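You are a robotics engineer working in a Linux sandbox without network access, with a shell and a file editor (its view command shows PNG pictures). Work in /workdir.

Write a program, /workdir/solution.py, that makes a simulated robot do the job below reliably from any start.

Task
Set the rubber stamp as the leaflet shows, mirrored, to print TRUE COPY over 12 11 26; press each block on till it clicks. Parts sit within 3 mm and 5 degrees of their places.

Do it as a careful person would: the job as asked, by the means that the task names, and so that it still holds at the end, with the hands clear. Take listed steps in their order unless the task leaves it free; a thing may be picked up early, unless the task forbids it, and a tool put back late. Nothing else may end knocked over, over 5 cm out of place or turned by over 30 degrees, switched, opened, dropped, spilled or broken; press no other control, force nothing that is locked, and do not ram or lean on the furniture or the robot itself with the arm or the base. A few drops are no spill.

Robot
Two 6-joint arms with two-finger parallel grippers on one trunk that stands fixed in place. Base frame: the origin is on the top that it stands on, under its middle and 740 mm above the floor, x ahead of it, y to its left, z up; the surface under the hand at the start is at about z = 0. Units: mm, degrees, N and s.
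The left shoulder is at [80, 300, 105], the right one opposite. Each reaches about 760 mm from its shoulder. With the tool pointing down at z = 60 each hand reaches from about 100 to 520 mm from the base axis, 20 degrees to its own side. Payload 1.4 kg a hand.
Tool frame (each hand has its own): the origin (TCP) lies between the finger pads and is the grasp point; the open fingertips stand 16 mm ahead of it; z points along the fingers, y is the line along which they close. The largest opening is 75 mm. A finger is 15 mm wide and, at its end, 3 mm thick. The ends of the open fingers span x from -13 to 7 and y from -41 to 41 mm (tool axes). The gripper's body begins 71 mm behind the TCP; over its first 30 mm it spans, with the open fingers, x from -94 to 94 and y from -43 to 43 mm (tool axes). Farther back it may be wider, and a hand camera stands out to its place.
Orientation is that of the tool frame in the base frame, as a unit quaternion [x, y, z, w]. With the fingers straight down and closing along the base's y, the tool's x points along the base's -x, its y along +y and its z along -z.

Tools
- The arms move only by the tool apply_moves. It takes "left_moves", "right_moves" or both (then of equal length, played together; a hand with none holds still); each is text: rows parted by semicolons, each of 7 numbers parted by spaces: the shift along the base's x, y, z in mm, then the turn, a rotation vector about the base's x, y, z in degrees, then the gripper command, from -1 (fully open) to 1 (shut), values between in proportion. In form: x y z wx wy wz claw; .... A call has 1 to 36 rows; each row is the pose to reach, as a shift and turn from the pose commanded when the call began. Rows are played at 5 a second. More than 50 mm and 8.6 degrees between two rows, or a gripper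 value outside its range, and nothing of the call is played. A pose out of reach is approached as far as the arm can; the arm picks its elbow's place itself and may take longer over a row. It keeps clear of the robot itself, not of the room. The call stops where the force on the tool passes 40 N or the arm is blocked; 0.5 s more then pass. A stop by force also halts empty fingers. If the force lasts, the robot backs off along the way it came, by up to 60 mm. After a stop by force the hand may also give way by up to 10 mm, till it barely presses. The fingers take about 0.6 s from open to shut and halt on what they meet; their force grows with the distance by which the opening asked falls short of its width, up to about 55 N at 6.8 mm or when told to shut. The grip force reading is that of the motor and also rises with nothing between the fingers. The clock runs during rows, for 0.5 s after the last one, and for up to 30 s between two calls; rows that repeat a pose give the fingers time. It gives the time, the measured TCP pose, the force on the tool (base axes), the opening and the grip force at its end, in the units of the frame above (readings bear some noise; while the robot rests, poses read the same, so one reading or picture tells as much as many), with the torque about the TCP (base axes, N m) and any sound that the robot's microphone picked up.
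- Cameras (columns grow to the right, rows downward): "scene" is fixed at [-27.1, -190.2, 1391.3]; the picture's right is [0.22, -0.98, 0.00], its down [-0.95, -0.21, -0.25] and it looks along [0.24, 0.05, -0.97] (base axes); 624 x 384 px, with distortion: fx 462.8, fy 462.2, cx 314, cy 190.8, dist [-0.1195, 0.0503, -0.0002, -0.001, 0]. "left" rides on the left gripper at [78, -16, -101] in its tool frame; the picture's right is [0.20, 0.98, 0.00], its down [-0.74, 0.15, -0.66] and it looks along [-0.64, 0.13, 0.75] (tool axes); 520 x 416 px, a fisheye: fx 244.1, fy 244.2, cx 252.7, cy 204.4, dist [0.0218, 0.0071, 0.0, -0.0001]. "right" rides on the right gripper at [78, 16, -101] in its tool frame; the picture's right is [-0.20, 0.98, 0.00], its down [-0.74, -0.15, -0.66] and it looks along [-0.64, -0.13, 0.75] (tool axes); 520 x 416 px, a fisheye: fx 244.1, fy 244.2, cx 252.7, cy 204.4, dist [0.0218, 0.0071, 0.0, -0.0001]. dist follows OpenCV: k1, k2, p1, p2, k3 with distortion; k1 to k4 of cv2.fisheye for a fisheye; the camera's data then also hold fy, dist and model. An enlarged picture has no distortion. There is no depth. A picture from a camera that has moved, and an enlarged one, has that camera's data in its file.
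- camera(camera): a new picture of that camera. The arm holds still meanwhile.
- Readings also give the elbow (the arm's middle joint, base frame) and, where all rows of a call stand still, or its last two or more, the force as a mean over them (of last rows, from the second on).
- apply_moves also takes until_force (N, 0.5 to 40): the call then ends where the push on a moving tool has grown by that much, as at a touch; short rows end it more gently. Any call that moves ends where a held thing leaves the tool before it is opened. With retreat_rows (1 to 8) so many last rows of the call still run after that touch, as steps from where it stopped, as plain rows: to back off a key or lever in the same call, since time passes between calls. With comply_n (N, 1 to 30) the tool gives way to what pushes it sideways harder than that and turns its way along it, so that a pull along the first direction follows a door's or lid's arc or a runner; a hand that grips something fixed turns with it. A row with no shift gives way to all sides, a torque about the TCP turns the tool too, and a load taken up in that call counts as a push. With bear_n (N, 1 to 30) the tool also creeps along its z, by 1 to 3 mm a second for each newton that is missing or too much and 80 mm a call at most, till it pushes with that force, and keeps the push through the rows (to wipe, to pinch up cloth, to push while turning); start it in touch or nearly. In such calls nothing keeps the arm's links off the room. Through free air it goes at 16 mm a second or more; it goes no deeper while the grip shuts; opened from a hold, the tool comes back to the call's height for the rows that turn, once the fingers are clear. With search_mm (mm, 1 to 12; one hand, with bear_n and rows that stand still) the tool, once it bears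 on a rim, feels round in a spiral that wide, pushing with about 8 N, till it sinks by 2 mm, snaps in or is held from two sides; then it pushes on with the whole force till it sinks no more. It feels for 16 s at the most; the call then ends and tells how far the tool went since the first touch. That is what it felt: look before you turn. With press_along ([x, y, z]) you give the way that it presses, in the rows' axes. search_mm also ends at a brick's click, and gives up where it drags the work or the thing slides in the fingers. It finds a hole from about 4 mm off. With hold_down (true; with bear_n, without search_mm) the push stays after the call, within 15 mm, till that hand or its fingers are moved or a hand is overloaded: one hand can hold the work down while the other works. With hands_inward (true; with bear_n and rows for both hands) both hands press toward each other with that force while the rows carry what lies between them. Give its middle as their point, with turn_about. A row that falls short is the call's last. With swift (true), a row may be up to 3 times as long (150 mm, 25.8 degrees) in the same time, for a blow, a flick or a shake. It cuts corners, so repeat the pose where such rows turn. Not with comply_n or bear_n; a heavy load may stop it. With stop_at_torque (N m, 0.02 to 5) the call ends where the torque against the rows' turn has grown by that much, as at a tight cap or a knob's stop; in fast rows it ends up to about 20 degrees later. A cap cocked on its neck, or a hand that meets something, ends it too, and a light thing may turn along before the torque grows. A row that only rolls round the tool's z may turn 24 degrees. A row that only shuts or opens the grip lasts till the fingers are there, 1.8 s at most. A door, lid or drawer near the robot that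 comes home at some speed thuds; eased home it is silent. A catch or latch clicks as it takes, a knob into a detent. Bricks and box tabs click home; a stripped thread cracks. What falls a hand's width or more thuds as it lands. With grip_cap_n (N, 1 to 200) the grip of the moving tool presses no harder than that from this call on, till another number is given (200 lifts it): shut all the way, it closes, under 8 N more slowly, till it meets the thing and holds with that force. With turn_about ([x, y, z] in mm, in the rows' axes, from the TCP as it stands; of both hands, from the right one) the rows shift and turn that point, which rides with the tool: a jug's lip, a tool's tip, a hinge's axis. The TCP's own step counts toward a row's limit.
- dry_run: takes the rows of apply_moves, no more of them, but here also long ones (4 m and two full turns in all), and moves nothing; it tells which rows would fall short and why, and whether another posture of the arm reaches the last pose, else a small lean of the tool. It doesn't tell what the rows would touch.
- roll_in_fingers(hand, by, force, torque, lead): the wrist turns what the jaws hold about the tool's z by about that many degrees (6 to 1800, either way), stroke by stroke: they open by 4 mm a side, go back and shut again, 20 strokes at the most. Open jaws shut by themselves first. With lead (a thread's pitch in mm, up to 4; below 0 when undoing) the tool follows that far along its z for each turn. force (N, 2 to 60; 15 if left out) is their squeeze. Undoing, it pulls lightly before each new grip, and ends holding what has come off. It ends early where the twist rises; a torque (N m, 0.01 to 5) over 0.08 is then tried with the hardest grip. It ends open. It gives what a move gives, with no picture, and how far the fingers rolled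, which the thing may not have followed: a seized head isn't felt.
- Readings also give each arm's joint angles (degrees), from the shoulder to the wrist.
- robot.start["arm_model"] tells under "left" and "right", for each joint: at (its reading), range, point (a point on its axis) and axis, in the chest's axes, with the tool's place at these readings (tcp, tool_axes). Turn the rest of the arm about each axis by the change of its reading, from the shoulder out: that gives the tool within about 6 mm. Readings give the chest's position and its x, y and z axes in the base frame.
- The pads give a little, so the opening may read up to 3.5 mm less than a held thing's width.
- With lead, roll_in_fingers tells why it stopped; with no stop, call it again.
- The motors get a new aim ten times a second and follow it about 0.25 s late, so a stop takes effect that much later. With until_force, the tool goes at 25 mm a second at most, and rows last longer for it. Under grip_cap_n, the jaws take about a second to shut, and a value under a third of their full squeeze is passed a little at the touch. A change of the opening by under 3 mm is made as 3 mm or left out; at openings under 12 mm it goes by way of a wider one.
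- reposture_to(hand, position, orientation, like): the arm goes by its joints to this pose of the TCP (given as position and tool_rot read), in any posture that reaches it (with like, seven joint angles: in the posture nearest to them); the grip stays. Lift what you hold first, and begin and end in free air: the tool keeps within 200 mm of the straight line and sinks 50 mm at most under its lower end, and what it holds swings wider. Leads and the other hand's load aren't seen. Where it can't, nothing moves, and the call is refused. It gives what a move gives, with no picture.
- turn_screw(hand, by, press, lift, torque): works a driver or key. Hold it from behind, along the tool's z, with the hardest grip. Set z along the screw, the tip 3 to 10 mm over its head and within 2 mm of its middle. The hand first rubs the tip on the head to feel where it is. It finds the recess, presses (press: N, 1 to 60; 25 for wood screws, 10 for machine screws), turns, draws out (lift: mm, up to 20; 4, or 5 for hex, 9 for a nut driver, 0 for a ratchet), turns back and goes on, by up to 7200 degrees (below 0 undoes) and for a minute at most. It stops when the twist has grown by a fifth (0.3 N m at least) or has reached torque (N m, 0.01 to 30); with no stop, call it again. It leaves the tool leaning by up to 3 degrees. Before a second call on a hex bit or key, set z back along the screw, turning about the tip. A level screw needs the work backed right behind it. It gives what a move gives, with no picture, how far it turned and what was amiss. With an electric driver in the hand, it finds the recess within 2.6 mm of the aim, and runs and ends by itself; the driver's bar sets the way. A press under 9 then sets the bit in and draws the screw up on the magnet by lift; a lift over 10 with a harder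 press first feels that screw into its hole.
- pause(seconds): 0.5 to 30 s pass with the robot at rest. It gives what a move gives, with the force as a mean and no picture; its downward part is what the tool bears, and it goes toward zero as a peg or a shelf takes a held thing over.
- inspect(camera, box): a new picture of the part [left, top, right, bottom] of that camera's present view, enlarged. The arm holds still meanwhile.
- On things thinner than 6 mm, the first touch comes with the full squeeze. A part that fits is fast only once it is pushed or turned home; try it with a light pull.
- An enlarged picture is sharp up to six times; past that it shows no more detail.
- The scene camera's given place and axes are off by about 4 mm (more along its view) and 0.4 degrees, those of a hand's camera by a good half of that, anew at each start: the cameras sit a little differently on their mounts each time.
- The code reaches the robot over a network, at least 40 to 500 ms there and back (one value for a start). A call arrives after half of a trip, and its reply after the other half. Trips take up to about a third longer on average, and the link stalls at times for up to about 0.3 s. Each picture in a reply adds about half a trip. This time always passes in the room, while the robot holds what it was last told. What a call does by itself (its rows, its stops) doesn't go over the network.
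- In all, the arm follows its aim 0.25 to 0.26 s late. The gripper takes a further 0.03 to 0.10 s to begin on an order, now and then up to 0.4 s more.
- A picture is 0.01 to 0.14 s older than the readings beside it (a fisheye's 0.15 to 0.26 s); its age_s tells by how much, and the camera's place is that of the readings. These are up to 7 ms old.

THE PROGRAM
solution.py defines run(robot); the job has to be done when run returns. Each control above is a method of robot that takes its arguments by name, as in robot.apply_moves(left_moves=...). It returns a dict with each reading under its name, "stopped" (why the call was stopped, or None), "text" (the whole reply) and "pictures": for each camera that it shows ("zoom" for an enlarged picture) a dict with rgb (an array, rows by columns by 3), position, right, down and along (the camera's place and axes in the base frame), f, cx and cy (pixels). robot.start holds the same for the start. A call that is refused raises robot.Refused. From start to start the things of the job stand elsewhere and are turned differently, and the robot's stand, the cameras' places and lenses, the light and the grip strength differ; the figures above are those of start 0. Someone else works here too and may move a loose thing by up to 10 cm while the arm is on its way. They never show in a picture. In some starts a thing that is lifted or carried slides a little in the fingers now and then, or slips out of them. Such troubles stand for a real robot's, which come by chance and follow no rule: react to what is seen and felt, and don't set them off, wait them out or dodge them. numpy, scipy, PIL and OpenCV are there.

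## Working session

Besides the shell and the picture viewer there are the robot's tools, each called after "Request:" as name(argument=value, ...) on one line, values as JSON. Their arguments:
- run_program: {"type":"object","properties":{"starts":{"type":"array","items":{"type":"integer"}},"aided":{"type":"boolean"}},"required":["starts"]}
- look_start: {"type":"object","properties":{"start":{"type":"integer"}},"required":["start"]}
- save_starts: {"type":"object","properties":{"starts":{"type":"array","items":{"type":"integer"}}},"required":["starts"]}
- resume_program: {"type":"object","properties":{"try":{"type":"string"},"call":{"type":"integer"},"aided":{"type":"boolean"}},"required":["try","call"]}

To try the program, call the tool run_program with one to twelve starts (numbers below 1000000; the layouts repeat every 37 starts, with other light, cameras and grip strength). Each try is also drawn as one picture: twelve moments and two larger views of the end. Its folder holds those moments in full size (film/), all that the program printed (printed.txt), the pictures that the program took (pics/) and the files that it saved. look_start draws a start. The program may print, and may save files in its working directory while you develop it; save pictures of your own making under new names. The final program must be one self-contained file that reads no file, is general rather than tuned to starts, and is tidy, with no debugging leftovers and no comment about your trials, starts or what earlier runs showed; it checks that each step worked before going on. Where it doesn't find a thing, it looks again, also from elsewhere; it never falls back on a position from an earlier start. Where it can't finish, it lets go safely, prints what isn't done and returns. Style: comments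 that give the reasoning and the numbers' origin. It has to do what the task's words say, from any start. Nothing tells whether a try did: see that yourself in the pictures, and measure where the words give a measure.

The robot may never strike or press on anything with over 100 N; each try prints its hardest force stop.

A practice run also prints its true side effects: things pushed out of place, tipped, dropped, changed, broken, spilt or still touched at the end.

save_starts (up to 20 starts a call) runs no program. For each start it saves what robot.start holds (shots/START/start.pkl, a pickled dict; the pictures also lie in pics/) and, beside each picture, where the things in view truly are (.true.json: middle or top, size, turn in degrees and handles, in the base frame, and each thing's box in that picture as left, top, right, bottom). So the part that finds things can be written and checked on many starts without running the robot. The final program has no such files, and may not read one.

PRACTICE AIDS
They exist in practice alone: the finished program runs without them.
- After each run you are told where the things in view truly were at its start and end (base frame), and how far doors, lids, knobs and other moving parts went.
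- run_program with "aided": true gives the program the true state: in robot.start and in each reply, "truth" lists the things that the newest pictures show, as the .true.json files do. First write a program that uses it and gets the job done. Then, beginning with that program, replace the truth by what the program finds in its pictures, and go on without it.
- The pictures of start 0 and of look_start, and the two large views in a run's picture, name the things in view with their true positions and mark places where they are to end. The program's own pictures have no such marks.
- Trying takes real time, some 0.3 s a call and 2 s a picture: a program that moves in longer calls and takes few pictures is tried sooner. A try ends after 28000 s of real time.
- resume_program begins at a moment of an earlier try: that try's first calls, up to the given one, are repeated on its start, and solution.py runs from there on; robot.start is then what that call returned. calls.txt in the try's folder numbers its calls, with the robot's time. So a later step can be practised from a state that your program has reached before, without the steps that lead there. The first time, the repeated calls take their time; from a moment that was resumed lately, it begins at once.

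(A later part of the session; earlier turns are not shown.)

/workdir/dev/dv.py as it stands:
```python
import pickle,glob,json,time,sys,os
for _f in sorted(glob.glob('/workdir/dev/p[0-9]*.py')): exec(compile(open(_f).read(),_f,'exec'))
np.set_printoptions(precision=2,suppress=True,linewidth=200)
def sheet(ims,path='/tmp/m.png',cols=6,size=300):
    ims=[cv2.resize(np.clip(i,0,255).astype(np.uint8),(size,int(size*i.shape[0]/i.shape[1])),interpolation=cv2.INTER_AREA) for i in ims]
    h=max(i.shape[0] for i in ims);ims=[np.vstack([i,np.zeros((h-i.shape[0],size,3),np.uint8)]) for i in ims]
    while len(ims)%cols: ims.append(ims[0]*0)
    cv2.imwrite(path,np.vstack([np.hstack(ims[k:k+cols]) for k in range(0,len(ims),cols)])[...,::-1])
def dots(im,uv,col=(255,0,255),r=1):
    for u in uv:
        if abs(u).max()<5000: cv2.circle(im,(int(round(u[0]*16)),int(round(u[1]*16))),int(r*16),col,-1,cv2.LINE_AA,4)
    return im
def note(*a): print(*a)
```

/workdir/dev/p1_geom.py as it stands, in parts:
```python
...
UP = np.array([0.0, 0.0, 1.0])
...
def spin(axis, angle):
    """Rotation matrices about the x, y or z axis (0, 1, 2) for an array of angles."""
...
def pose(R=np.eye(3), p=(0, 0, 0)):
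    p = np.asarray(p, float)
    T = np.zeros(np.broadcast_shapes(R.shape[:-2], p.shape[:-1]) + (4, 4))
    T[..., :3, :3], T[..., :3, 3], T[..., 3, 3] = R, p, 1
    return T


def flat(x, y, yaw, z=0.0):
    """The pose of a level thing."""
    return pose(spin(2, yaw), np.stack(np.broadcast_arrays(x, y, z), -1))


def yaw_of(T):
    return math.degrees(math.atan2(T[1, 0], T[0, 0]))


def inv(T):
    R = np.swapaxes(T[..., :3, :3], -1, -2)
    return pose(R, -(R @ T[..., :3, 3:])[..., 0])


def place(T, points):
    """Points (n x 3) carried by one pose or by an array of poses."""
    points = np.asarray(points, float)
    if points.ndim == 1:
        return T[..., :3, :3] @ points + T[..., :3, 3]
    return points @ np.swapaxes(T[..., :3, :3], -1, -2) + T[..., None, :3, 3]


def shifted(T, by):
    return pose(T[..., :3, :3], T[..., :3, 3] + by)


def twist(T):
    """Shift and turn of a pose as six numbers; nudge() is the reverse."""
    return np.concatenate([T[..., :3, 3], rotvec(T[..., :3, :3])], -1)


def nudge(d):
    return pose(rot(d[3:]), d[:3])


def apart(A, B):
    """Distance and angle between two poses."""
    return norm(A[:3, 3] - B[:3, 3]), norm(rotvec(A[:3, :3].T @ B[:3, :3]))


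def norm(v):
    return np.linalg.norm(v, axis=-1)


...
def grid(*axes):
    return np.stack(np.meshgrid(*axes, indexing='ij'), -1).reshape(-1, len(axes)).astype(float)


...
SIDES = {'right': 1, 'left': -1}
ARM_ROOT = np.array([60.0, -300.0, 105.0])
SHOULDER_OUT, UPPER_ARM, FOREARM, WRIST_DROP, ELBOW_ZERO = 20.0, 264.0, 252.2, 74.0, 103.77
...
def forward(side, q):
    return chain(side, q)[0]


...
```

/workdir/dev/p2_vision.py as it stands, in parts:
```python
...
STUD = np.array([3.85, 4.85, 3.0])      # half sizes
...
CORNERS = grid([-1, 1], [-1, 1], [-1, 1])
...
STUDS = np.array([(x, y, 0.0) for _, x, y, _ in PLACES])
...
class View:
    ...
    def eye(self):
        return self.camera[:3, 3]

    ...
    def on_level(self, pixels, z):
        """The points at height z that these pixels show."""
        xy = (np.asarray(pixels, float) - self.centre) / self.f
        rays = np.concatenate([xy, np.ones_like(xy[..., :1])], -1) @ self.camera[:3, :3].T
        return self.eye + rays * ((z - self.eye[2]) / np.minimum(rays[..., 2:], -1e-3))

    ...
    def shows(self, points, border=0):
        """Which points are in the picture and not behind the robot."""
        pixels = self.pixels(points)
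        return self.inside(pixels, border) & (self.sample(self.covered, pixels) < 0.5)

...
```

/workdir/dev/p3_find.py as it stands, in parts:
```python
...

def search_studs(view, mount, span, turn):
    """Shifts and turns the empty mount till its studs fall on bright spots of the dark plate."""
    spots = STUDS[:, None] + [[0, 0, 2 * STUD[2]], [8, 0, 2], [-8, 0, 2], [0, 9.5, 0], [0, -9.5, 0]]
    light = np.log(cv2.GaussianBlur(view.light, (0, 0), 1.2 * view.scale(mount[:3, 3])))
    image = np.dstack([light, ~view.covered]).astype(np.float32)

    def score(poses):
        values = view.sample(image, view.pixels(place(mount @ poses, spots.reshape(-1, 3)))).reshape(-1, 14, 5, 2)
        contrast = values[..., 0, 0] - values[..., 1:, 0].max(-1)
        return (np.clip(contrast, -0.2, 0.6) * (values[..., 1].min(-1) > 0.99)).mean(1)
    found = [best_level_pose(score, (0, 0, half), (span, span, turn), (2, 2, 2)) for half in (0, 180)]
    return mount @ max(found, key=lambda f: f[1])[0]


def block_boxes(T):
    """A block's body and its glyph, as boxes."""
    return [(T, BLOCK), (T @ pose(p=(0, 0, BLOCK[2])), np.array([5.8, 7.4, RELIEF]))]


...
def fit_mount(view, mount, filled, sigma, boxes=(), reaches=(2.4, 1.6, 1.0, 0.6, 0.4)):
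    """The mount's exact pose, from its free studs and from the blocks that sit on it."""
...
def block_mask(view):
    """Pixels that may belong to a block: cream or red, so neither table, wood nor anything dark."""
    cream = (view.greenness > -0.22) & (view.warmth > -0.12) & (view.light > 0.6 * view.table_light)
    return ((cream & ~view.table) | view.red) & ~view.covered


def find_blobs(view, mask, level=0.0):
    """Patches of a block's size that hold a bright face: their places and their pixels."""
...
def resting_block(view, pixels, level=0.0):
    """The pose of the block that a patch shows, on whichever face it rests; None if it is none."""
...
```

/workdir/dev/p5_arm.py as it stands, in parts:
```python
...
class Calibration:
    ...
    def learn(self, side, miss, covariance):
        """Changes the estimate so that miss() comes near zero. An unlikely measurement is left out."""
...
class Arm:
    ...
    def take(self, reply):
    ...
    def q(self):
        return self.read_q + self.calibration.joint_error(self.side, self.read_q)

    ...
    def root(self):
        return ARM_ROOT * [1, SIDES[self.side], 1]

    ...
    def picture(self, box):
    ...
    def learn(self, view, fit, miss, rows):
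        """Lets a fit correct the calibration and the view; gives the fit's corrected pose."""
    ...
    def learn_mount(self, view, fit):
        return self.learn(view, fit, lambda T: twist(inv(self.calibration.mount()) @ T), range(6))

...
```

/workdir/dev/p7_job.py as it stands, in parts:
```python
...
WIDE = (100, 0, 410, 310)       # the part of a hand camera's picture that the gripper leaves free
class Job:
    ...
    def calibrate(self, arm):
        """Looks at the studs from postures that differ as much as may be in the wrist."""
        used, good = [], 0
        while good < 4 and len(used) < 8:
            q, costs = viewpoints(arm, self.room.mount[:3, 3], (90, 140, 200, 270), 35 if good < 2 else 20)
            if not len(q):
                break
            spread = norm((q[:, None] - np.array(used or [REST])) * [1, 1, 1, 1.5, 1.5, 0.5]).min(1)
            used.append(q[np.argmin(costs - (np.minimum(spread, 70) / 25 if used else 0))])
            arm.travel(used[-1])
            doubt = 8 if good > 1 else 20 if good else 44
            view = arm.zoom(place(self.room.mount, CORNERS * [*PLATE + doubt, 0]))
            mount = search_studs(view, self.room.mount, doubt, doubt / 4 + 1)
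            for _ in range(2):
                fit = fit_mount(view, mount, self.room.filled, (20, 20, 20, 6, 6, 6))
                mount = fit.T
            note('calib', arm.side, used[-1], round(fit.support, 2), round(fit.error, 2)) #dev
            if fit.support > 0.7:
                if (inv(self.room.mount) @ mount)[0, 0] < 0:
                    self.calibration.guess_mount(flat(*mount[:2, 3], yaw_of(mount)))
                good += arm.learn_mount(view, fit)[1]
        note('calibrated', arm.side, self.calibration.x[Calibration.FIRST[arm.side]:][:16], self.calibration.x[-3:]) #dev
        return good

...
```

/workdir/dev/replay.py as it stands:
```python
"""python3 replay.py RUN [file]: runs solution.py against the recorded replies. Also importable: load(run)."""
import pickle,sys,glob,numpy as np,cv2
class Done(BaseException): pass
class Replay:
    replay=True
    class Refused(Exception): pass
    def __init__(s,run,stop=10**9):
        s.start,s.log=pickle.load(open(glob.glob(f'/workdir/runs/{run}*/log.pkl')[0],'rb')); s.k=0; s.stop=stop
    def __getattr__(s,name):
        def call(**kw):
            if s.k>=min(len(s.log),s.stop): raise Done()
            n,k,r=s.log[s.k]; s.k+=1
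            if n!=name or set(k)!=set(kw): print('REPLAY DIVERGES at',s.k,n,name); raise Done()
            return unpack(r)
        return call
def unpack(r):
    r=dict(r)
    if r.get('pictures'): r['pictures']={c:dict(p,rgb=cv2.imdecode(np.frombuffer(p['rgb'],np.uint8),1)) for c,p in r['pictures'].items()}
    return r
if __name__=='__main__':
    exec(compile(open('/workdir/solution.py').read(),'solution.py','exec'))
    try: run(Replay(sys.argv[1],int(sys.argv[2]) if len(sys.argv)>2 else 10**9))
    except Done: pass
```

View /tmp/m.png

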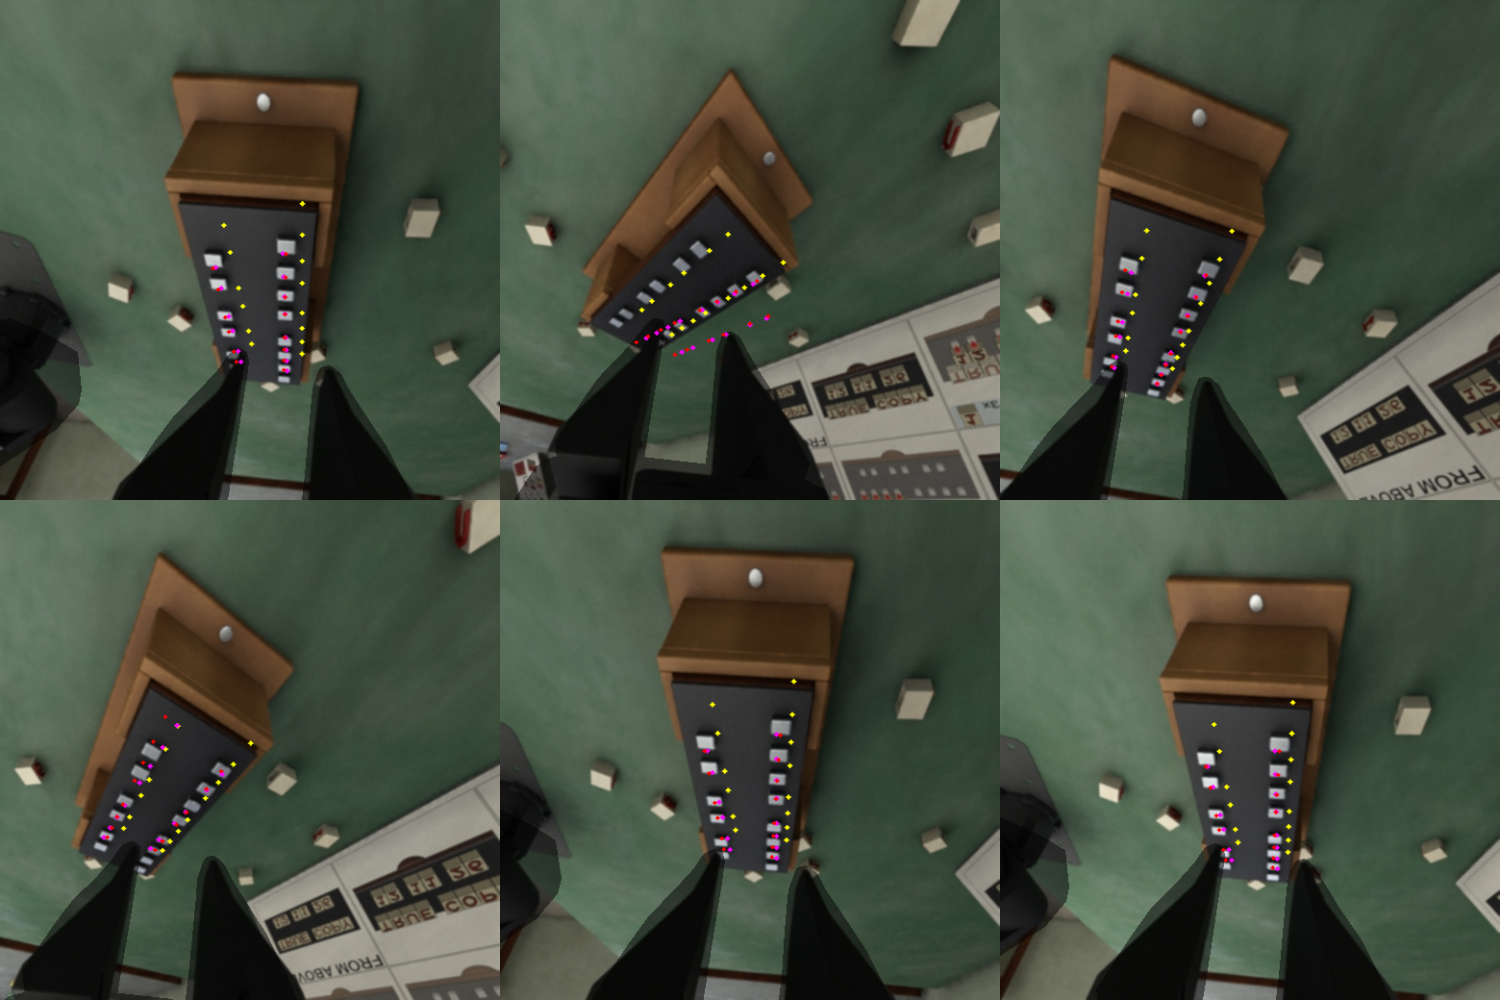

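```bash
cd /workdir/dev; python3 - <<'E'
s=open('p3_find.py').read()
a=s.index('def search_studs'); b=s.index('def block_boxes')
new='''def search_studs(view, mount):
    """The empty mount's pose (either way round) from the bright spots on its plate; None if they do not match."""
    scale, top = view.scale(mount[:3, 3]), 2 * STUD[2]
    light = np.log(view.light)
    contrast = cv2.GaussianBlur(light, (0, 0), 2.2 * scale) - cv2.GaussianBlur(light, (0, 0), 5 * scale)
    peaks = (contrast == cv2.dilate(contrast, np.ones((int(7 * scale) | 1,) * 2))) & (contrast > 0.08) & ~view.covered
    peaks &= cv2.blur(view.table.astype(np.float32), (int(14 * scale),) * 2) < 0.2
    pixels = np.argwhere(peaks)[np.argsort(-contrast[peaks]), ::-1].astype(float)
    spots = place(inv(mount), view.on_level(pixels, mount[2, 3] + top)) @ [1, 1j, 0]
    pixels, spots = pixels[np.abs(spots) < 150][:40], spots[np.abs(spots) < 150][:40]
    studs = STUDS @ [1, 1j, 0]
    # Any two spots may be any two studs that lie far apart. As complex numbers, the ratio is scale and turn.
    i, j, k, m = grid(range(len(spots)), range(len(spots)), range(14), range(14)).astype(int).T
    ratio = (spots[i] - spots[j]) / (studs[k] - studs[m] + 1e-9)
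    keep = (k < m) & (np.abs(studs[k] - studs[m]) > 70) & (np.abs(ratio * np.sign(ratio.real) - 1) < 0.35)
    if len(spots) < 8 or not keep.any():
        return None
    laid = spots[i[keep], None] + ratio[keep, None] * (studs - studs[k[keep], None])
    gaps = np.abs(laid[..., None] - spots)
    best, lens = (np.inf, None), np.array([[view.f, 0, view.centre[0]], [0, view.f, view.centre[1]], [0, 0, 1]])
    for trial in np.argsort(np.minimum(gaps.min(2), 6).sum(1))[:30]:
        gap, turned = gaps[trial], ratio[keep][trial].real < 0
        T = inv(view.camera) @ mount @ pose(spin(2, 180 * turned))
        for reach in (6, 4, 2.5):
            near = gap.min(1) < reach
            if near.sum() < 8:
                break
            _, turn, shift = cv2.solvePnP(STUDS[near] + top * UP, pixels[gap.argmin(1)[near]], lens, None,
                                          cv2.Rodrigues(T[:3, :3].copy())[0], T[:3, 3:].copy(), True)
            T = pose(cv2.Rodrigues(turn)[0], shift[:, 0])
            gap = norm(view.pixels(place(view.camera @ T, STUDS + top * UP))[:, None] - pixels) / scale
        else:
            best = min(best, (np.minimum(gap.min(1), 2.5).sum(), view.camera @ T), key=lambda found: found[0])
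    return best[1]


'''
open('p3_find.py','w').write(s[:a]+new+s[b:])
s=open('p7_job.py').read()
s=s.replace('''            mount = search_studs(view, self.room.mount, doubt, doubt / 4 + 1)
''','''            mount = search_studs(view, self.room.mount)
            if mount is None:
                continue
''')
open('p7_job.py','w').write(s)
E
cat > obs.py <<'E'
"""All zoom views of a run with their readings: views(run) -> list of (k, side, arm with readings, picture)."""
exec(open('dv.py').read())
from replay import *
def note(*a): pass
NAMES={'one':'1','two':'2','six':'6'}
def truth(st):
    things={}
    for c in ('scene','left','right'):
        for t in json.load(open(f'../shots/{st}/pics/000_{c}.true.json'))['things']: things[t['name'],tuple(t['centre'])]=t
    blocks=[]
    for t in things.values():
        c=t['centre']
        if t['name']=='stamp mount': mount=flat(c[0],c[1],t['yaw'],82)
        elif 'block' in t['name']:
            blocks.append(pose(spin(2,t['yaw']+180)@spin(1,-90),(c[0],c[1],7.5))@pose(p=(0,0,-0.9)))
    return mount,blocks
class One:
    def __init__(s,start): s.start=start
    def inspect(s,**kw): return s.reply
def views(run):
    R=Replay(run); one=One(R.start); job=Job(one); arms={a.side:a for a in job.arms}
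    for k,(n,kw,r) in enumerate(R.log):
        if 'left_position' in r:
            for a in job.arms: a.take(r)
        if n=='inspect' and kw['camera']!='scene':
            one.reply=unpack(r); yield k,job,arms[kw['camera']],kw['box']
E
cat > /tmp/a.py <<'E'
exec(open('obs.py').read())
for st in (0,3,9,22):
    mount,blocks=truth(st)
    for k,job,arm,box in views(f'011_start{st}'):
        if k>34: break
        if k<6 or tuple(box)==WIDE: continue
        v=arm.picture(box); t=time.time(); m=search_studs(v,mount); t=time.time()-t
        if m is None: print(st,k,None); continue
        f=fit_mount(v,m,set(),(20,20,20,6,6,6)); f=fit_mount(v,f.T,set(),(20,20,20,6,6,6))
        print(st,k,arm.side,twist(inv(mount)@f.T),twist(inv(m)@f.T),round(f.support,2),round(f.error,2),round(t,2))
E
python3 - < /tmp/a.py
```

```text
0 7 right [-11.64   5.79  10.93   1.92   4.19  -0.48] [ 0.04 -0.22  0.7  -0.07  1.22  0.21] 0.87 0.28 0.14
0 10 right [-13.59 -15.18  -6.22  -2.21   5.28  -0.33] [-0.   -0.02  0.11 -0.89  0.44 -0.05] 0.85 0.21 0.07
0 12 right [-21.62  -4.29   3.67  -0.07   5.2    0.01] [ 0.02  0.76 -0.07 -0.32 -0.08  0.18] 0.96 0.11 0.15
0 14 right [-16.33  -2.9    9.45   0.11   4.91   0.12] [ 1.98  0.2   2.08  0.23 -0.88  0.29] 0.87 0.1 0.1
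0 17 left [-0.44  0.81  3.49  0.71 -0.96  3.02] [-0.04  0.44  0.08  1.82  0.67 -0.06] 0.97 0.18 0.08
0 19 left [-3.98  2.44  3.44 -1.95 -0.55  3.21] [-4.22 -1.15  4.18  0.73  2.04  0.14] 0.96 0.14 0.18
0 21 left [-2.11 -0.81  1.38 -0.04 -1.52  3.28] [ 0.08  1.49 -0.14  1.05  0.19  0.09] 0.84 0.15 0.11
0 23 left [-3.5   1.94  1.95 -2.17  0.18  2.81] [ 0.71 -0.29 -0.77  1.08  0.28  0.66] 0.88 0.11 0.15
0 34 None
3 7 left [ 6.46  3.15 -2.67  2.43 -0.99  1.9 ] [ 0.18 -0.06 -0.11 -0.99  0.13 -0.06] 0.99 0.15 0.11
3 10 left [-2.92 -2.07 -8.16 -0.13  0.79  2.35] [-0.05  0.17 -0.05  0.62 -0.45  0.14] 0.93 0.19 0.07
3 12 left [-1.52  7.59 -3.93  1.08  0.56  2.49] [ 0.04  0.73 -0.35 -0.23  0.29 -0.17] 0.97 0.13 0.1
3 14 left [-4.    3.55 -0.58  1.89 -1.07  1.85] [ 0.73  0.48  1.    0.59 -0.45 -0.28] 0.97 0.16 0.12
3 17 right [-2.53 -3.38  0.24  0.14 -0.28  2.75] [ 0.19  0.6   0.64  1.02 -0.48 -0.58] 0.92 0.3 0.13
3 19 right [-2.17 -1.22  2.01 -0.36  0.63  2.92] [ 0.73  0.63  0.94 -1.31 -0.46  1.05] 0.96 0.17 0.14
3 21 right [-2.52 -2.29  1.77  0.03  0.05  2.78] [0.05 1.36 0.14 0.11 0.03 0.14] 0.98 0.18 0.12
3 23 right [-2.04 -1.16  2.2  -0.23  0.31  2.76] [-0.14  1.09 -0.05 -1.13 -0.1   0.78] 0.98 0.16 0.12
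3 25 right [-2.39 -0.98  1.66 -0.19  0.65  2.95] [ 3.41 -0.25  3.98  0.15 -1.92 -0.31] 0.96 0.14 0.11
9 7 right [-1.47 -4.77 -7.29 -0.79  0.49  0.72] [ 0.18 -0.04  0.77 -0.07 -0.68  0.07] 0.99 0.2 0.08
9 10 right [ 2.05 -0.16 -8.6   0.39  0.46  0.86] [-0.    0.27  0.27  0.25 -0.24 -0.03] 0.95 0.17 0.11
9 12 right [ 6.73  2.13 -5.75 -0.78  0.36  0.43] [ 0.03  1.1  -0.27  0.85 -0.27 -0.09] 0.88 0.16 0.1
9 14 right [-1.03  1.76 -5.34 -1.   -0.16  0.25] [-0.23  0.87 -0.51 -0.14  0.01  0.34] 0.95 0.16 0.15
9 17 left [19.44 -5.92  8.67  1.07 -4.1  -1.86] [-0.82  0.13  1.01  0.57  0.13  0.32] 0.89 0.19 0.16
9 19 left [16.84 -5.89 10.84  1.41 -2.84 -1.21] [-1.61 -0.06  1.95  0.36  0.88  0.4 ] 0.85 0.28 0.09
9 21 left [18.27 -2.94 10.74  1.06 -3.82 -1.49] [-2.95 -0.37  3.03  0.61  1.2   0.02] 0.94 0.23 0.13
9 23 left [17.55 -5.07 11.54  1.25 -3.36 -1.55] [-3.37 -0.75  3.79  0.7   1.3   0.41] 0.86 0.25 0.14
9 25 left [19.41 -3.09  9.25  1.01 -4.2  -1.54] [ 0.49 -0.16 -0.32  0.62 -0.39  0.29] 0.89 0.21 0.13
9 27 left [18.75 -3.66  8.83  1.04 -4.2  -1.56] [ 0.44 -0.07 -0.27  1.   -0.16  0.59] 0.89 0.19 0.11
9 29 left [18.48 -3.98  8.47  0.74 -3.98 -1.68] [ 0.42 -0.14 -0.37  0.14 -0.12  0.36] 0.92 0.24 0.12
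9 31 left [18.58 -3.75  8.84  1.02 -4.16 -1.56] [ 0.41 -0.15 -0.29  0.55 -0.1   0.38] 0.86 0.16 0.11
22 7 right [ 5.46  4.34 -6.45 -0.98 -2.22  1.83] [-0.28  0.21 -1.26 -1.46 -0.51 -0.05] 0.68 0.25 0.07
22 10 right [ 3.73 -0.72 -5.98  0.29  0.71  1.46] [ 0.28 -0.21 -2.18  2.31  0.81 -0.09] 0.59 0.18 0.08
22 12 right [ 5.93  3.15 -2.84 -0.81 -1.08  2.07] [ 0.03  0.87 -0.53  1.19  0.07 -0.  ] 0.94 0.19 0.13
22 14 right [ 2.   -0.31 -1.88 -1.35 -0.28  1.7 ] [-0.93 -0.06 -0.85  1.21  0.16 -0.57] 0.78 0.12 0.11
22 16 right [ 3.    1.55 -3.63 -0.91 -1.37  1.63] [ 0.14  0.55  0.12 -0.7  -0.35  0.43] 0.99 0.11 0.12
22 19 left [14.97 -0.39  9.35  3.57 -1.81 -0.27] [ 0.51 -0.19 -2.33  1.17 -0.63  0.07] 0.69 0.24 0.08
22 21 left [ 9.23  1.89  6.98  2.57 -2.16  0.42] [-0.21  0.13  0.36  0.85  0.55  0.3 ] 0.98 0.2 0.14
22 23 left [ 7.84  5.17  3.43  2.03 -1.35 -0.12] [ 1.8  -0.28 -1.83  1.35 -0.24  0.44] 0.89 0.1 0.09
22 25 left [ 8.5   2.08  6.88  2.24 -1.43  0.21] [-2.4  -0.72  2.56  1.11  1.35  0.65] 0.93 0.12 0.09
22 27 left [11.31  0.02  7.21  2.72 -2.23  0.05] [ 0.05  1.49 -0.45  0.63  0.04 -0.  ] 0.93 0.18 0.09
```

```bash
cd /workdir/dev; cat > /tmp/a.py <<'E'
exec(open('obs.py').read())
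out={}
for st in (0,3,9,22):
    mount,blocks=truth(st); obs=[]
    prevq={}
    for k,job,arm,box in views(f'011_start{st}'):
        if k<6 or tuple(box)==WIDE: continue
        job.calibration.x[-3:]=*mount[:2,3],yaw_of(mount); job.calibration.P[-3:]=job.calibration.P[:,-3:]=0; job.room.mount=mount
        v=arm.picture(box)
        m=search_studs(v,mount) if k<34 else None
        if m is not None:
            f=fit_mount(v,m,set(),(20,20,20,6,6,6)); f=fit_mount(v,f.T,set(),(20,20,20,6,6,6))
            if f.support>0.75:
                obs.append((k,arm.side,'m',arm.read_q.copy(),arm.given_eye,v.in_eye@inv(v.camera)@f.T,f.covariance,mount)); arm.learn_mount(v,f)
            continue
        for point,pixels in find_blobs(v,block_mask(v)):
            B=min(blocks,key=lambda B:norm(B[:3,3]-point))
            if norm(B[:3,3]-point)>20 or not v.shows(place(B,CORNERS*12),10).all(): continue
            f=resting_block(v,pixels)
            if f is None or f.support<0.8: continue
            syms=[B@pose(spin(2,a)@spin(0,b)) for a in (0,180) for b in (0,180)]
            B=min(syms,key=lambda S:apart(S,f.T)[1])
            if apart(B,f.T)[1]>15: print('odd',st,k,twist(inv(B)@f.T)); continue
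            B[:3,3]=min(blocks,key=lambda B:norm(B[:3,3]-point))[:3,3]
            obs.append((k,arm.side,'b',arm.read_q.copy(),arm.given_eye,v.in_eye@inv(v.camera)@f.T,f.covariance,B))
            arm.learn(v,f,lambda T:twist(inv(B)@T),range(6))
    out[st]=obs; print(st,len(obs),[sum(o[1]==s for o in obs) for s in SIDES])
pickle.dump(out,open('/tmp/obs2.pkl','wb'))
E
time python3 - < /tmp/a.py
```

```text
odd 0 67 [-4.22 -3.26  2.27 -0.37  0.25 89.99]
odd 0 129 [-9.53 -0.47 -8.23 89.4   0.62 -0.33]
odd 0 131 [ 2.18  1.57  1.2   0.34 -1.26 89.56]
0 31 [16, 15]
3 30 [13, 17]
9 25 [11, 14]
odd 22 71 [ -8.56   2.41  -0.13 -70.71  67.36  63.16]
odd 22 96 [ 0.01 -0.2  -6.47  4.4   4.22 89.49]
22 28 [13, 15]
real	0m17.781s
user	0m17.812s
sys	0m0.380s
```

```bash
cd /workdir/dev; cat > cal.py <<'E'
exec(open('dv.py').read())
D=pickle.load(open('/tmp/obs2.pkl','rb'))
def levers(q):
    q2,q3,q4,q5=np.moveaxis(np.radians(q[...,1:5]),-1,0)
    fore=FOREARM*np.cos(q2+q3-math.radians(ELBOW_ZERO)); hand=(WRIST_DROP+70*np.sin(q5))*np.sin(q2+q3+q4)
    return np.stack([0*hand,UPPER_ARM*np.sin(q2)+(2*fore+hand)/3,fore+hand/2,hand,70*np.cos(q5),0*hand],-1)/300
MID=np.array([30,15,85,75,90,0.])
G={'off':[1.5,1.5,1.5,3,3,3],'sag':[1.2]*4,'cam':[2.2,2.2,3.5,.3,.3,.3],'scale':[1.]*6,'base':[3,3,3,1,1,1],'baser':[1,1],'baset':[3,3,3],'tool':[3,3,3,2,2,2],'sin':[1.]*12,'back':[.5]*4}
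def model(groups,x,side,q,eye):
    p={};i=0
    for g in groups: p[g]=x[i:i+len(G[g])]; i+=len(G[g])
    e=p['off']+0*q
    if 'sag' in p: e=e+np.r_[0,p['sag'],0]*levers(q)
    if 'scale' in p: e=e+p['scale']*(q-MID)/60
    if 'back' in p: e=e+np.r_[0,p['back'],0]*np.tanh(levers(q)*10)
    if 'sin' in p: e=e+p['sin'][:6]*np.sin(np.radians(q))+p['sin'][6:]*np.cos(np.radians(q))
    T=forward(side,q+e); root=pose(p=ARM_ROOT*[1,SIDES[side],0])
    if 'base' in p: T=root@nudge(p['base'])@inv(root)@T
    if 'baser' in p: T=root@nudge(np.r_[0,0,0,p['baser'],0])@inv(root)@T
    if 'baset' in p: T=shifted(T,p['baset'])
    if 'tool' in p: T=T@nudge(p['tool'])
    return T@eye@nudge(p['cam'])
def fit(groups,obs):
    side=obs[0][1]; q=np.array([o[3] for o in obs]); seen=np.array([o[5] for o in obs]); B=np.array([o[7] for o in obs])
    W=np.array([np.linalg.inv(np.linalg.cholesky(o[6]+np.diag(np.square([.6,.6,.6,.3,.3,.3])))) for o in obs])
    sig=np.concatenate([G[g] for g in groups])
    raw=lambda x: twist(inv(B)@model(groups,x,side,q,obs[0][4])@seen)
    res=lambda x: np.r_[np.einsum('nij,nj->ni',W,raw(x)).ravel(),x/sig]
    s=least_squares(res,0*sig,loss='soft_l1',f_scale=2)
    ev=2*s.cost+np.linalg.slogdet(s.jac.T@s.jac)[1]+2*np.log(sig).sum()
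    return s.x,raw(s.x),ev
if __name__=='__main__':
  for extra in ([],['sag'],['sag','scale'],['sag','base'],['sag','baser'],['sag','baset'],['sag','tool'],['sag','sin'],['sag','back'],['sag','baser','scale']):
    evs=[];rs=[]
    for st in D:
        for side in SIDES:
            x,r,ev=fit(['off','cam']+extra,[o for o in D[st] if o[1]==side]); evs.append(ev); rs.append(r)
    print(extra,np.round(evs),round(sum(evs)),np.sqrt((np.concatenate(rs)**2).mean(0)))
E
python3 cal.py
```

```text
[] [718. 258. 199. 364. 196. 392. 356. 367.] 2849 [2.25 2.36 2.44 0.59 0.98 1.41]
['sag'] [683. 254. 200. 349. 180. 357. 307. 343.] 2673 [1.93 2.44 2.17 0.58 0.9  1.44]
['sag', 'scale'] [472. 242. 195. 243. 184. 338. 285. 303.] 2262 [1.84 1.81 1.48 0.61 0.89 1.39]
['sag', 'base'] [230. 194. 188. 191. 152. 191. 170. 176.] 1491 [1.25 0.83 0.74 0.57 0.93 1.32]
['sag', 'baser'] [650. 203. 192. 352. 159. 279. 270. 319.] 2423 [1.37 2.44 2.11 0.57 0.9  1.38]
['sag', 'baset'] [290. 248. 202. 204. 159. 257. 185. 219.] 1764 [1.85 0.9  0.9  0.6  1.02 1.44]
['sag', 'tool'] [691. 255. 208. 355. 186. 354. 316. 349.] 2714 [1.91 2.43 2.17 0.59 0.9  1.43]
['sag', 'sin'] [478. 243. 192. 236. 188. 321. 257. 296.] 2211 [1.8  1.83 1.42 0.57 0.92 1.38]
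['sag', 'back'] [678. 257. 202. 348. 183. 350. 306. 345.] 2669 [1.92 2.43 2.17 0.57 0.91 1.44]
['sag', 'baser', 'scale'] [453. 199. 186. 236. 160. 273. 251. 291.] 2049 [1.27 1.75 1.5  0.58 0.88 1.3 ]
```

```bash
cd /workdir/dev; cat > /tmp/a.py <<'E'
__name__='x'
exec(open('cal.py').read())
G['base']=[6,6,6,1.5,1.5,1.5]
for st in D:
    for side in SIDES:
        obs=[o for o in D[st] if o[1]==side]
        x,r,ev=fit(['off','cam','sag','base'],obs); print(st,side,'off',x[:6],'cam',x[6:12],'sag',x[12:16],'base',x[16:])
        if st in(0,22):
            for o,rr in zip(obs,r): print('    ',o[0],o[2],o[3].round(0),rr,np.sqrt(np.diag(o[6])).round(1))
for extra in ([],['sag'],['sag','scale'],['sag','tool'],['sag','sin'],['sag','back']):
    evs=[];rs=[]
    for st in D:
        for side in SIDES:
            x,r,ev=fit(['off','cam','base']+extra,[o for o in D[st] if o[1]==side]); evs.append(ev); rs.append(r)
    print(extra,np.round(evs),round(sum(evs)),np.sqrt((np.concatenate(rs)**2).mean(0)))
E
python3 - < /tmp/a.py
```

```text
0 right off [ 0.47  0.78 -0.19  2.96  3.59  0.05] cam [-3.15  0.6  -0.51  0.24 -0.04  0.1 ] sag [0.5  0.24 2.42 0.96] base [14.85  4.36 -3.65  0.35 -1.57  0.47]
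     7 m [20.  8. 91. 79. 67. 95.] [-1.41 -0.66 -0.05  0.18  0.11  0.23] [0.  0.  0.2 0.4 0.3 0. ]
     10 m [ 69.   7.  94.  76. 109. -97.] [-0.71  0.37  0.54  0.59 -0.08  0.29] [0.  0.  0.2 0.5 0.2 0. ]
     12 m [46. 12. 75. 78. 88.  0.] [ 1.08  0.08 -0.75 -0.06 -0.17 -0.04] [0.  0.1 0.1 0.1 0.1 0.1]
     14 m [ 34.  10.  81.  78.  64. -68.] [ 1.1   0.5   0.8  -0.73 -0.39  0.33] [0.2 0.  0.2 0.1 0.1 0. ]
     36 b [-28.  -1. 111.  78.  86.   3.] [-1.34  0.34  0.41 -1.22  2.05 -4.69] [1.9 0.3 0.2 0.7 1.1 1.4]
     43 b [ 26.   4. 103.  71.  86. -93.] [ 0.26  0.43 -0.09  1.26 -0.23 -0.23] [0.8 0.2 0.3 0.4 0.7 0.4]
     50 b [ 31.  40.  55.  76. 109.  75.] [-1.25 -0.15 -0.19 -0.58  0.11  1.06] [0.5 0.4 0.3 0.3 0.4 0.4]
     57 b [ 60. -18. 125.  80.  92. -28.] [ 0.79 -0.06 -0.55 -0.09 -0.13 -0.76] [1.  0.1 0.2 0.5 1.  0.4]
     59 b [18. 41. 68. 73. 63. 76.] [ 1.61 -0.65 -0.52  0.23  0.52  0.58] [1.  0.2 0.2 0.5 1.5 1.5]
     70 b [33. 42. 58. 75. 76. 94.] [ 0.07 -0.31  1.48 -1.46  6.94 -0.27] [1.  0.2 0.2 0.6 1.4 0.4]
     72 b [ 54.  34.  66.  58.  74. -32.] [-0.22 -0.06 -2.85 -0.03 -0.75  0.29] [0.6 0.4 0.5 0.4 0.5 0.4]
     74 b [ 62.  -3. 108.  61.  93.  30.] [-0.52  1.05 -0.22  0.3  -0.04 -0.9 ] [0.8 0.5 0.1 0.6 0.8 0.4]
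     81 b [ 58. -16. 128.  57.  77. -46.] [-0.69  0.02  1.22 -0.61  0.45 -0.91] [0.6 0.4 0.2 0.6 0.8 0.4]
     83 b [54. 48. 48. 78. 75. 99.] [-0.22 -1.07 -0.06 -0.75  0.81  0.15] [0.8 0.2 0.1 0.5 0.7 0.4]
     90 b [ 50.  50.  45.  73.  64. 112.] [-7.23  1.11 -0.26 -0.31  0.55  1.98] [3.  0.3 0.3 0.7 1.5 1.5]
     97 b [ 70.  15. 101.  63.  73.  86.] [ 0.73  0.79  0.09  0.39 -0.06  0.06] [0.6 0.1 0.1 0.4 0.4 0.4]
0 left off [-0.02 -0.79  0.73 -0.57 -0.36 -2.96] cam [-3.96  1.88  1.84  0.58 -0.    0.19] sag [0.48 0.1  1.66 1.38] base [ 2.94 -1.05 -0.2   0.53 -0.75  0.02]
     17 m [  75.   18.   79.   76.  113. -106.] [-0.24  0.02 -0.47  1.87  0.46  0.14] [0.  0.  0.1 0.4 0.2 0. ]
     19 m [ 51.  17.  76.  67.  82. -21.] [-0.96  0.31  1.43 -0.39  0.59  0.26] [0.2 0.1 0.1 0.1 0.1 0.1]
     21 m [ 61.  20.  66.  75. 108.  47.] [ 0.3  -0.48 -0.82  0.33  0.33  0.36] [0.  0.1 0.1 0.1 0.1 0.1]
     23 m [ 46.  24.  63.  79.  70. -53.] [-1.08  0.28  0.27 -0.18  0.65 -0.04] [0.2 0.1 0.2 0.1 0.1 0. ]
     105 b [78.  8. 97. 74. 90. 37.] [ 0.47  1.09  0.45 -0.01  0.25 -0.08] [0.7 0.2 0.1 0.4 0.4 0.4]
     112 b [ 76.  46.  33.  78.  79. -23.] [-0.15  0.34  0.   -0.49  0.64  0.36] [0.6 0.4 0.3 0.3 0.4 0.4]
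     114 b [ 80.  36.  70.  76.  90. -95.] [ 2.09 -0.42  1.57 -0.86  0.19 -0.14] [0.8 0.2 0.4 0.5 0.7 0.6]
     116 b [ 72.   4. 104.  53. 101.  28.] [-0.    2.   -0.25  0.45 -0.53 -0.33] [0.5 0.2 0.4 0.4 0.4 0.4]
     118 b [59. 54. 30. 70. 90.  4.] [-0.77 -0.76  0.45  0.66  0.25  0.41] [0.5 0.4 0.2 0.4 0.4 0.4]
     120 b [ 37.  39.  57.  69.  72. -47.] [-0.62 -1.78 -0.68  0.01  0.52  0.75] [0.7 0.7 0.1 0.7 0.8 0.4]
     122 b [ 34.  11.  87.  60.  79. -22.] [-0.44 -0.42 -0.09 -0.18 -0.08  0.82] [0.6 0.5 0.2 0.3 0.4 0.4]
     129 b [ 21. -18. 114.  68.  71. -48.] [-2.24 -1.66  0.1  -0.74  0.1   0.61] [0.8 0.7 0.2 0.7 0.8 0.4]
     131 b [ 62.  -7. 123.  59. 113. -99.] [ 1.55 -0.3   0.08 -0.66  1.7   0.9 ] [1.2 0.2 0.2 0.6 1.5 1.5]
     133 b [ 23.  16.  80.  63.  77. -32.] [-0.59 -0.08 -0.11 -0.55 -0.54  0.43] [0.6 0.4 0.4 0.4 0.4 0.4]
     135 b [ 43.  19. 101.  76. 106. -39.] [ 2.69  0.19  0.03 -0.46 -3.17  1.49] [1.  0.2 0.2 0.5 1.5 1.5]
3 right off [ 0.07 -0.02 -0.27  0.02  0.9   2.92] cam [-0.67  3.33 -2.01 -0.09  0.14  0.2 ] sag [0.2  0.99 0.82 1.47] base [ 3.49  0.35 -2.06 -0.23 -0.79  0.07]
3 left off [-0.19  0.06  0.09  1.16 -1.01 -2.21] cam [-4.16  1.49 -4.65  0.4  -0.13  0.08] sag [ 0.62 -0.25  2.2   2.31] base [ 5.79 -1.6  -1.32 -0.14 -0.82  0.19]
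9 right off [ 0.02  0.8   0.26 -1.44  0.3   0.35] cam [ 0.53  0.9  -6.69  0.2   0.28  0.21] sag [0.35 0.16 1.04 0.76] base [-2.14  0.63  2.6   0.13 -0.87  0.02]
9 left off [-0.3  -0.8  -0.87  2.65 -0.6   1.45] cam [-0.91  1.19 -3.19  0.21 -0.2  -0.14] sag [0.42 1.67 1.64 0.34] base [11.8   1.97 -0.84  1.25 -0.9   0.3 ]
22 right off [ 0.    0.01 -0.79 -1.44  0.15  1.74] cam [-0.62 -0.18 -0.79  0.44 -0.03  0.02] sag [0.76 0.66 1.1  0.41] base [-5.87 -0.76  0.87  0.09 -0.83  0.  ]
     12 m [45. 12. 78. 82. 95. 30.] [ 0.47  0.29 -0.45  0.26 -0.04  0.32] [0.  0.1 0.1 0.1 0.1 0.1]
     14 m [ 33.   7.  85.  81.  68. -73.] [ 0.84  0.26  0.48 -0.15 -0.32  0.09] [0.2 0.1 0.2 0.1 0.1 0. ]
     16 m [ 40.  -5.  98.  66.  81. -20.] [ 0.66 -0.83  0.7  -0.12 -0.68 -0.01] [0.1 0.1 0.1 0.1 0.1 0.1]
     38 b [-49.  -3. 114.  83.  88.  11.] [-2.53 -0.58  0.64  1.15  0.8  -7.16] [3.  0.3 0.4 0.7 1.5 1.5]
     40 b [-15.  -2. 100.  73.  89.  -1.] [-1.17 -0.99  0.57  0.33  0.38  0.43] [0.7 0.3 0.2 0.3 0.4 0.4]
     47 b [  -1.  -10.  125.   67.   89. -106.] [-0.05 -0.16  0.7  -0.93  0.47 -0.36] [0.6 0.1 0.3 0.3 0.6 0.4]
     54 b [ 25.  37.  64.  75. 101.  69.] [-0.96 -0.57  0.43 -0.2   0.5   0.41] [0.5 0.2 0.2 0.3 0.4 0.4]
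     61 b [ 56. -19. 133.  76.  96. -34.] [ 0.79  1.26  0.12 -0.22  0.95 -0.18] [0.8 0.2 0.1 0.5 0.8 0.4]
     63 b [20. 41. 68. 75. 66. 78.] [ 0.69  0.3   1.05 -0.71  0.68  0.64] [1.1 0.2 0.2 0.5 1.5 1.5]
     74 b [63. 48. 50. 75. 97. 32.] [ 1.29 -0.24 -1.13 -0.03 -0.47 -0.14] [0.5 0.1 0.5 0.5 0.5 0.6]
     76 b [ 62.  57.  22.  84.  73. -41.] [-1.31 -1.3   0.03  0.42  0.33  0.78] [0.6 0.5 0.2 0.6 0.7 0.4]
     78 b [ 51.  -4. 114.  70.  66. -84.] [ 0.18  0.02  1.6  -0.09  0.29  0.44] [0.6 0.3 0.7 0.4 0.5 0.4]
     80 b [ 87.  21.  93.  66. 101. -94.] [ 0.83 -0.39  0.45 -0.14  0.59 -0.08] [0.9 0.2 0.1 0.5 0.8 0.4]
22 left off [-0.32  0.67 -0.72  2.62 -1.68 -0.06] cam [-1.18  2.64  1.44  0.46  0.    0.05] sag [0.03 0.13 1.49 0.32] base [ 9.2   1.06 -2.    0.37 -0.74  0.32]
     21 m [ 61.  20.  70.  71. 102.  27.] [-0.34  1.39 -0.16 -0.01  0.13  0.48] [0.1 0.1 0.1 0.1 0.1 0.1]
     23 m [ 49.  26.  58.  79.  70. -54.] [-0.27  0.32 -0.23 -0.3   0.54 -0.02] [0.2 0.  0.2 0.1 0.1 0. ]
     25 m [ 53.  16.  75.  66.  81. -21.] [ 0.17 -1.22  0.75 -0.26  0.76  0.11] [0.2 0.1 0.2 0.1 0.1 0.1]
     27 m [ 65.  21.  66.  74. 109.  46.] [ 0.21 -0.16 -0.47  0.22  0.15  0.06] [0.  0.1 0.1 0.1 0.1 0.1]
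     85 b [84. 36. 50. 67. 94.  7.] [-0.82  1.93  0.45 -0.64  0.61 -0.59] [0.6 0.3 0.4 0.4 0.4 0.4]
     87 b [ 84.  12.  95.  70.  92. -22.] [ 1.38 -0.2   0.24 -0.3  -0.2  -0.26] [0.6 0.2 0.1 0.4 0.6 0.4]
     98 b [47. 47. 30. 76. 91. -1.] [-0.65 -0.41 -0.73 -0.32  0.44  0.59] [0.6 0.4 0.3 0.3 0.4 0.4]
     100 b [ 34.  39.  68.  67.  79. 108.] [ 1.33  0.11  0.68 -0.18  0.87 -0.08] [0.8 0.2 0.2 0.5 0.9 0.4]
     102 b [ 20.   3. 105.  71.  79.  79.] [ 1.16  0.71  0.63  0.28 -0.3  -7.4 ] [1.3 0.2 0.2 0.5 1.5 1.5]
     104 b [ 42.  36.  67.  75.  91. -33.] [ 0.39 -0.96  0.59  0.48  0.18  0.23] [0.7 0.3 0.1 0.5 0.8 0.4]
     106 b [  7. -20. 115.  75.  70. -68.] [ 0.27  0.03  0.1   0.78  0.04 -0.67] [0.9 0.7 0.1 0.6 0.8 0.5]
     106 b [  7. -20. 115.  75.  70. -68.] [-1.39 -0.87  0.3  -0.3  -0.15  0.72] [0.7 0.6 0.2 0.4 0.4 0.4]
     113 b [ 22.  -5. 112.  59.  95.  19.] [-0.55 -0.02  0.01 -0.61  0.64 -0.42] [0.7 0.3 0.3 0.4 0.6 0.4]
     115 b [  8.  -4. 117.  53.  84. -38.] [ 0.15 -0.12 -0.37  0.13  0.22  0.4 ] [0.5 0.2 0.2 0.4 0.4 0.4]
     115 b [  8.  -4. 117.  53.  84. -38.] [-0.15 -0.06  0.06 -0.26  0.41  0.43] [0.5 0.5 0.2 0.4 0.4 0.4]
[] [238. 203. 191. 208. 156. 196. 185. 175.] 1554 [1.3  0.94 0.79 0.57 0.95 1.3 ]
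['sag'] [224. 198. 192. 194. 157. 189. 173. 176.] 1503 [1.25 0.83 0.73 0.57 0.93 1.31]
['sag', 'scale'] [231. 200. 187. 203. 165. 190. 185. 187.] 1549 [1.24 0.75 0.73 0.53 0.92 1.28]
['sag', 'tool'] [232. 200. 198. 199. 163. 196. 181. 182.] 1551 [1.26 0.82 0.73 0.58 0.91 1.29]
['sag', 'sin'] [236. 203. 187. 209. 169. 189. 186. 194.] 1573 [1.2  0.74 0.71 0.49 0.93 1.27]
['sag', 'back'] [223. 198. 189. 187. 158. 189. 173. 177.] 1495 [1.24 0.8  0.73 0.55 0.94 1.3 ]
```

```bash
cd /workdir/dev; cat > /tmp/a.py <<'E'
__name__='x'
exec(open('cal.py').read())
G['base']=[8,8,8,1.5,1.5,1.5]
for st in D:
    for side in SIDES:
        obs=[o for o in D[st] if o[1]==side]
        x,r,ev=fit(['off','cam','sag','base'],obs); x[6:12]=0
        txt=''
        for q in ([0,25,76,79,90,0],[40,20,80,80,90,0],[0,-10,110,80,90,0],[60,45,50,80,90,0],[30,20,110,30,90,0]):
            q=np.array(q,float); T=model(['off','cam','sag','base'],x,side,q,np.eye(4)); T0=forward(side,q)
            txt+=f' {(T-T0)[:3,3].round(0)}'
        print(st,side,txt)
E
python3 - < /tmp/a.py
```

```text
0 right  [-0. -1.  1.] [ 6. -8.  1.] [-1. -4.  1.] [  9. -10.  -3.] [ 3. -8. -3.]
0 left  [ 1. -1.  3.] [ 1. -1. -0.] [ 0. -1.  0.] [ 3. -1. -3.] [1. 2. 1.]
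3 right  [-0.  1. -0.] [-0. -0. -2.] [-1.  1. -2.] [ 1. -1. -4.] [-1. -1. -2.]
3 left  [-0. -0.  1.] [1. 2. 1.] [-0. -1.  2.] [ 3.  4. -2.] [ 1.  3. -0.]
9 right  [ 1.  0. -1.] [-0.  3. -1.] [ 1. -0.  0.] [-1.  4. -4.] [-1.  1.  0.]
9 left  [-3. -0.  7.] [-0.  8.  1.] [-4. -2.  4.] [ 5. 12. -4.] [-0. 10. -1.]
22 right  [-0. -0.  2.] [-3.  4.  1.] [-1. -0.  3.] [-5.  5. -2.] [-2.  3.  4.]
22 left  [-1. -1.  3.] [0. 4. 1.] [-1. -3.  3.] [ 3.  9. -3.] [ 1.  5. -2.]
```

```bash
cd /workdir/dev; cat > /tmp/a.py <<'E'
__name__='x'
exec(open('cal.py').read())
Q0=np.array([0.5,25.5,75,80,89.4,0.6])
_m=model
G['res']=[1.,1.,1.5]; G['baser']=[.6,.6]; G['off']=[.5,1,1,2.5,2.5,2.5]; G['sag']=[.7]*4
MEAN={}
def model(groups,x,side,q,eye):
    p={};i=0
    for g in groups: p[g]=x[i:i+len(G[g])]+MEAN.get(g,0); i+=len(G[g])
    def F(q):
        e=p['off']+0*q
        if 'sag' in p: e=e+np.r_[0,p['sag'],0]*levers(q)
        if 'scale' in p: e=e+p['scale']*(q-MID)/60
        if 'back' in p: e=e+np.r_[0,p['back'],0]*np.tanh(levers(q)*10)
        T=forward(side,q+e); root=pose(p=ARM_ROOT*[1,SIDES[side],0])
        if 'baser' in p: T=root@nudge(np.r_[0,0,0,p['baser'],0])@inv(root)@T
        return T
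    T=shifted(F(q),(forward(side,Q0)-F(Q0))[:3,3]+p.get('res',0))
    return T@eye@nudge(p['cam'])
for extra,mean in ((['sag'],{}),(['sag','res'],{}),(['sag','res','baser'],{}),(['sag','res','scale'],{}),(['sag','res','back'],{}),(['sag','res'],{'sag':np.array([.3,.5,1.5,1])}),(['sag','res','back'],{'sag':np.array([.3,.5,1.5,1])})):
    evs=[];rs=[];xs=[];MEAN=mean
    for st in D:
        for side in SIDES:
            x,r,ev=fit(['off','cam']+extra,[o for o in D[st] if o[1]==side]); evs.append(ev); rs.append(r); xs.append(x)
    print(extra,np.round(evs),round(sum(evs)),np.sqrt((np.concatenate(rs)**2).mean(0)))
    print('   mean',np.mean(xs,0)); print('   sd  ',np.std(xs,0))
E
python3 - < /tmp/a.py
```

```text
['sag'] [268. 241. 198. 193. 157. 243. 167. 204.] 1671 [1.9  0.99 0.95 0.6  1.04 1.43]
   mean [ 0.05 -0.65 -0.41  1.13  0.4   0.1  -2.09  0.98 -1.34  0.26  0.1   0.14  0.84  0.35  1.02  0.84]
   sd   [0.48 0.47 0.47 1.64 1.56 1.94 2.12 0.73 2.62 0.23 0.15 0.23 0.3  0.4  0.49 0.71]
['sag', 'res'] [271. 241. 196. 194. 151. 245. 172. 206.] 1677 [1.88 0.94 0.91 0.6  1.03 1.43]
   mean [ 0.08 -0.64 -0.28  1.05  0.41  0.17 -2.01  1.61 -2.03  0.26  0.08  0.18  0.83  0.31  0.93  0.4   0.15 -0.1  -1.02]
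   sd   [0.45 0.48 0.55 1.68 1.55 1.86 1.98 0.79 2.77 0.2  0.17 0.19 0.31 0.43 0.51 0.36 0.45 0.34 0.83]
['sag', 'res', 'baser'] [211. 185. 178. 180. 141. 183. 156. 161.] 1394 [1.27 0.85 0.74 0.58 0.95 1.33]
   mean [-0.03  0.19 -0.17  0.85  0.18  0.17 -1.8   2.35 -2.69  0.32  0.02  0.09  0.41  0.28  0.92  0.26 -0.24 -0.21  0.37  0.15 -0.88]
   sd   [0.44 0.38 0.34 1.71 1.49 1.86 1.7  1.19 2.74 0.21 0.11 0.1  0.21 0.27 0.35 0.34 0.63 0.53 0.88 0.25 0.23]
['sag', 'res', 'scale'] [279. 236. 190. 203. 160. 239. 182. 214.] 1703 [1.85 0.82 0.92 0.57 1.01 1.4 ]
   mean [ 0.14 -0.1  -0.69  1.65  0.46  0.13 -1.92  0.92 -0.81  0.32  0.07  0.15  0.29 -0.11  0.42  0.06  0.24 -0.13  0.22 -0.21  0.3  -0.12 -1.05 -0.52 -0.01]
   sd   [0.47 0.24 0.37 1.84 1.54 1.88 2.06 0.77 2.82 0.15 0.17 0.15 0.42 0.44 0.26 0.03 0.52 0.61 0.43 0.22 0.59 0.19 0.48 0.36 0.12]
['sag', 'res', 'back'] [273. 240. 194. 189. 152. 245. 174. 207.] 1675 [1.86 0.87 0.92 0.59 1.04 1.43]
   mean [ 0.08 -0.61  0.06  0.78  0.41  0.16 -2.02  0.61 -1.02  0.22  0.09  0.18  0.89  0.18  0.24  0.02  0.38 -0.15  0.26 -0.14  0.02  0.3   0.25]
   sd   [0.44 0.42 0.47 1.68 1.55 1.86 1.98 0.7  2.62 0.21 0.18 0.19 0.33 0.46 0.26 0.07 0.46 0.34 0.52 0.09 0.11 0.08 0.11]
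['sag', 'res'] [265. 237. 192. 188. 148. 237. 169. 203.] 1639 [1.87 0.89 0.91 0.6  1.03 1.44]
   mean [ 0.08 -0.73 -0.23  0.82  0.41  0.16 -1.99  1.04 -1.46  0.23  0.08  0.18  0.58  0.02  0.24  0.3   0.27 -0.12 -0.28]
   sd   [0.45 0.49 0.59 1.73 1.54 1.86 2.02 0.78 2.78 0.21 0.17 0.19 0.31 0.45 0.35 0.35 0.42 0.32 0.8 ]
['sag', 'res', 'back'] [270. 238. 193. 189. 151. 240. 174. 206.] 1661 [1.87 0.86 0.91 0.59 1.03 1.43]
   mean [ 0.08 -0.66 -0.1   0.73  0.41  0.16 -2.    0.48 -0.86  0.21  0.09  0.18  0.61 -0.01  0.06  0.    0.33 -0.15  0.49 -0.15 -0.02  0.11  0.16]
   sd   [0.44 0.43 0.47 1.69 1.55 1.86 1.99 0.7  2.68 0.22 0.18 0.18 0.33 0.45 0.23 0.07 0.41 0.33 0.55 0.09 0.11 0.07 0.11]
```

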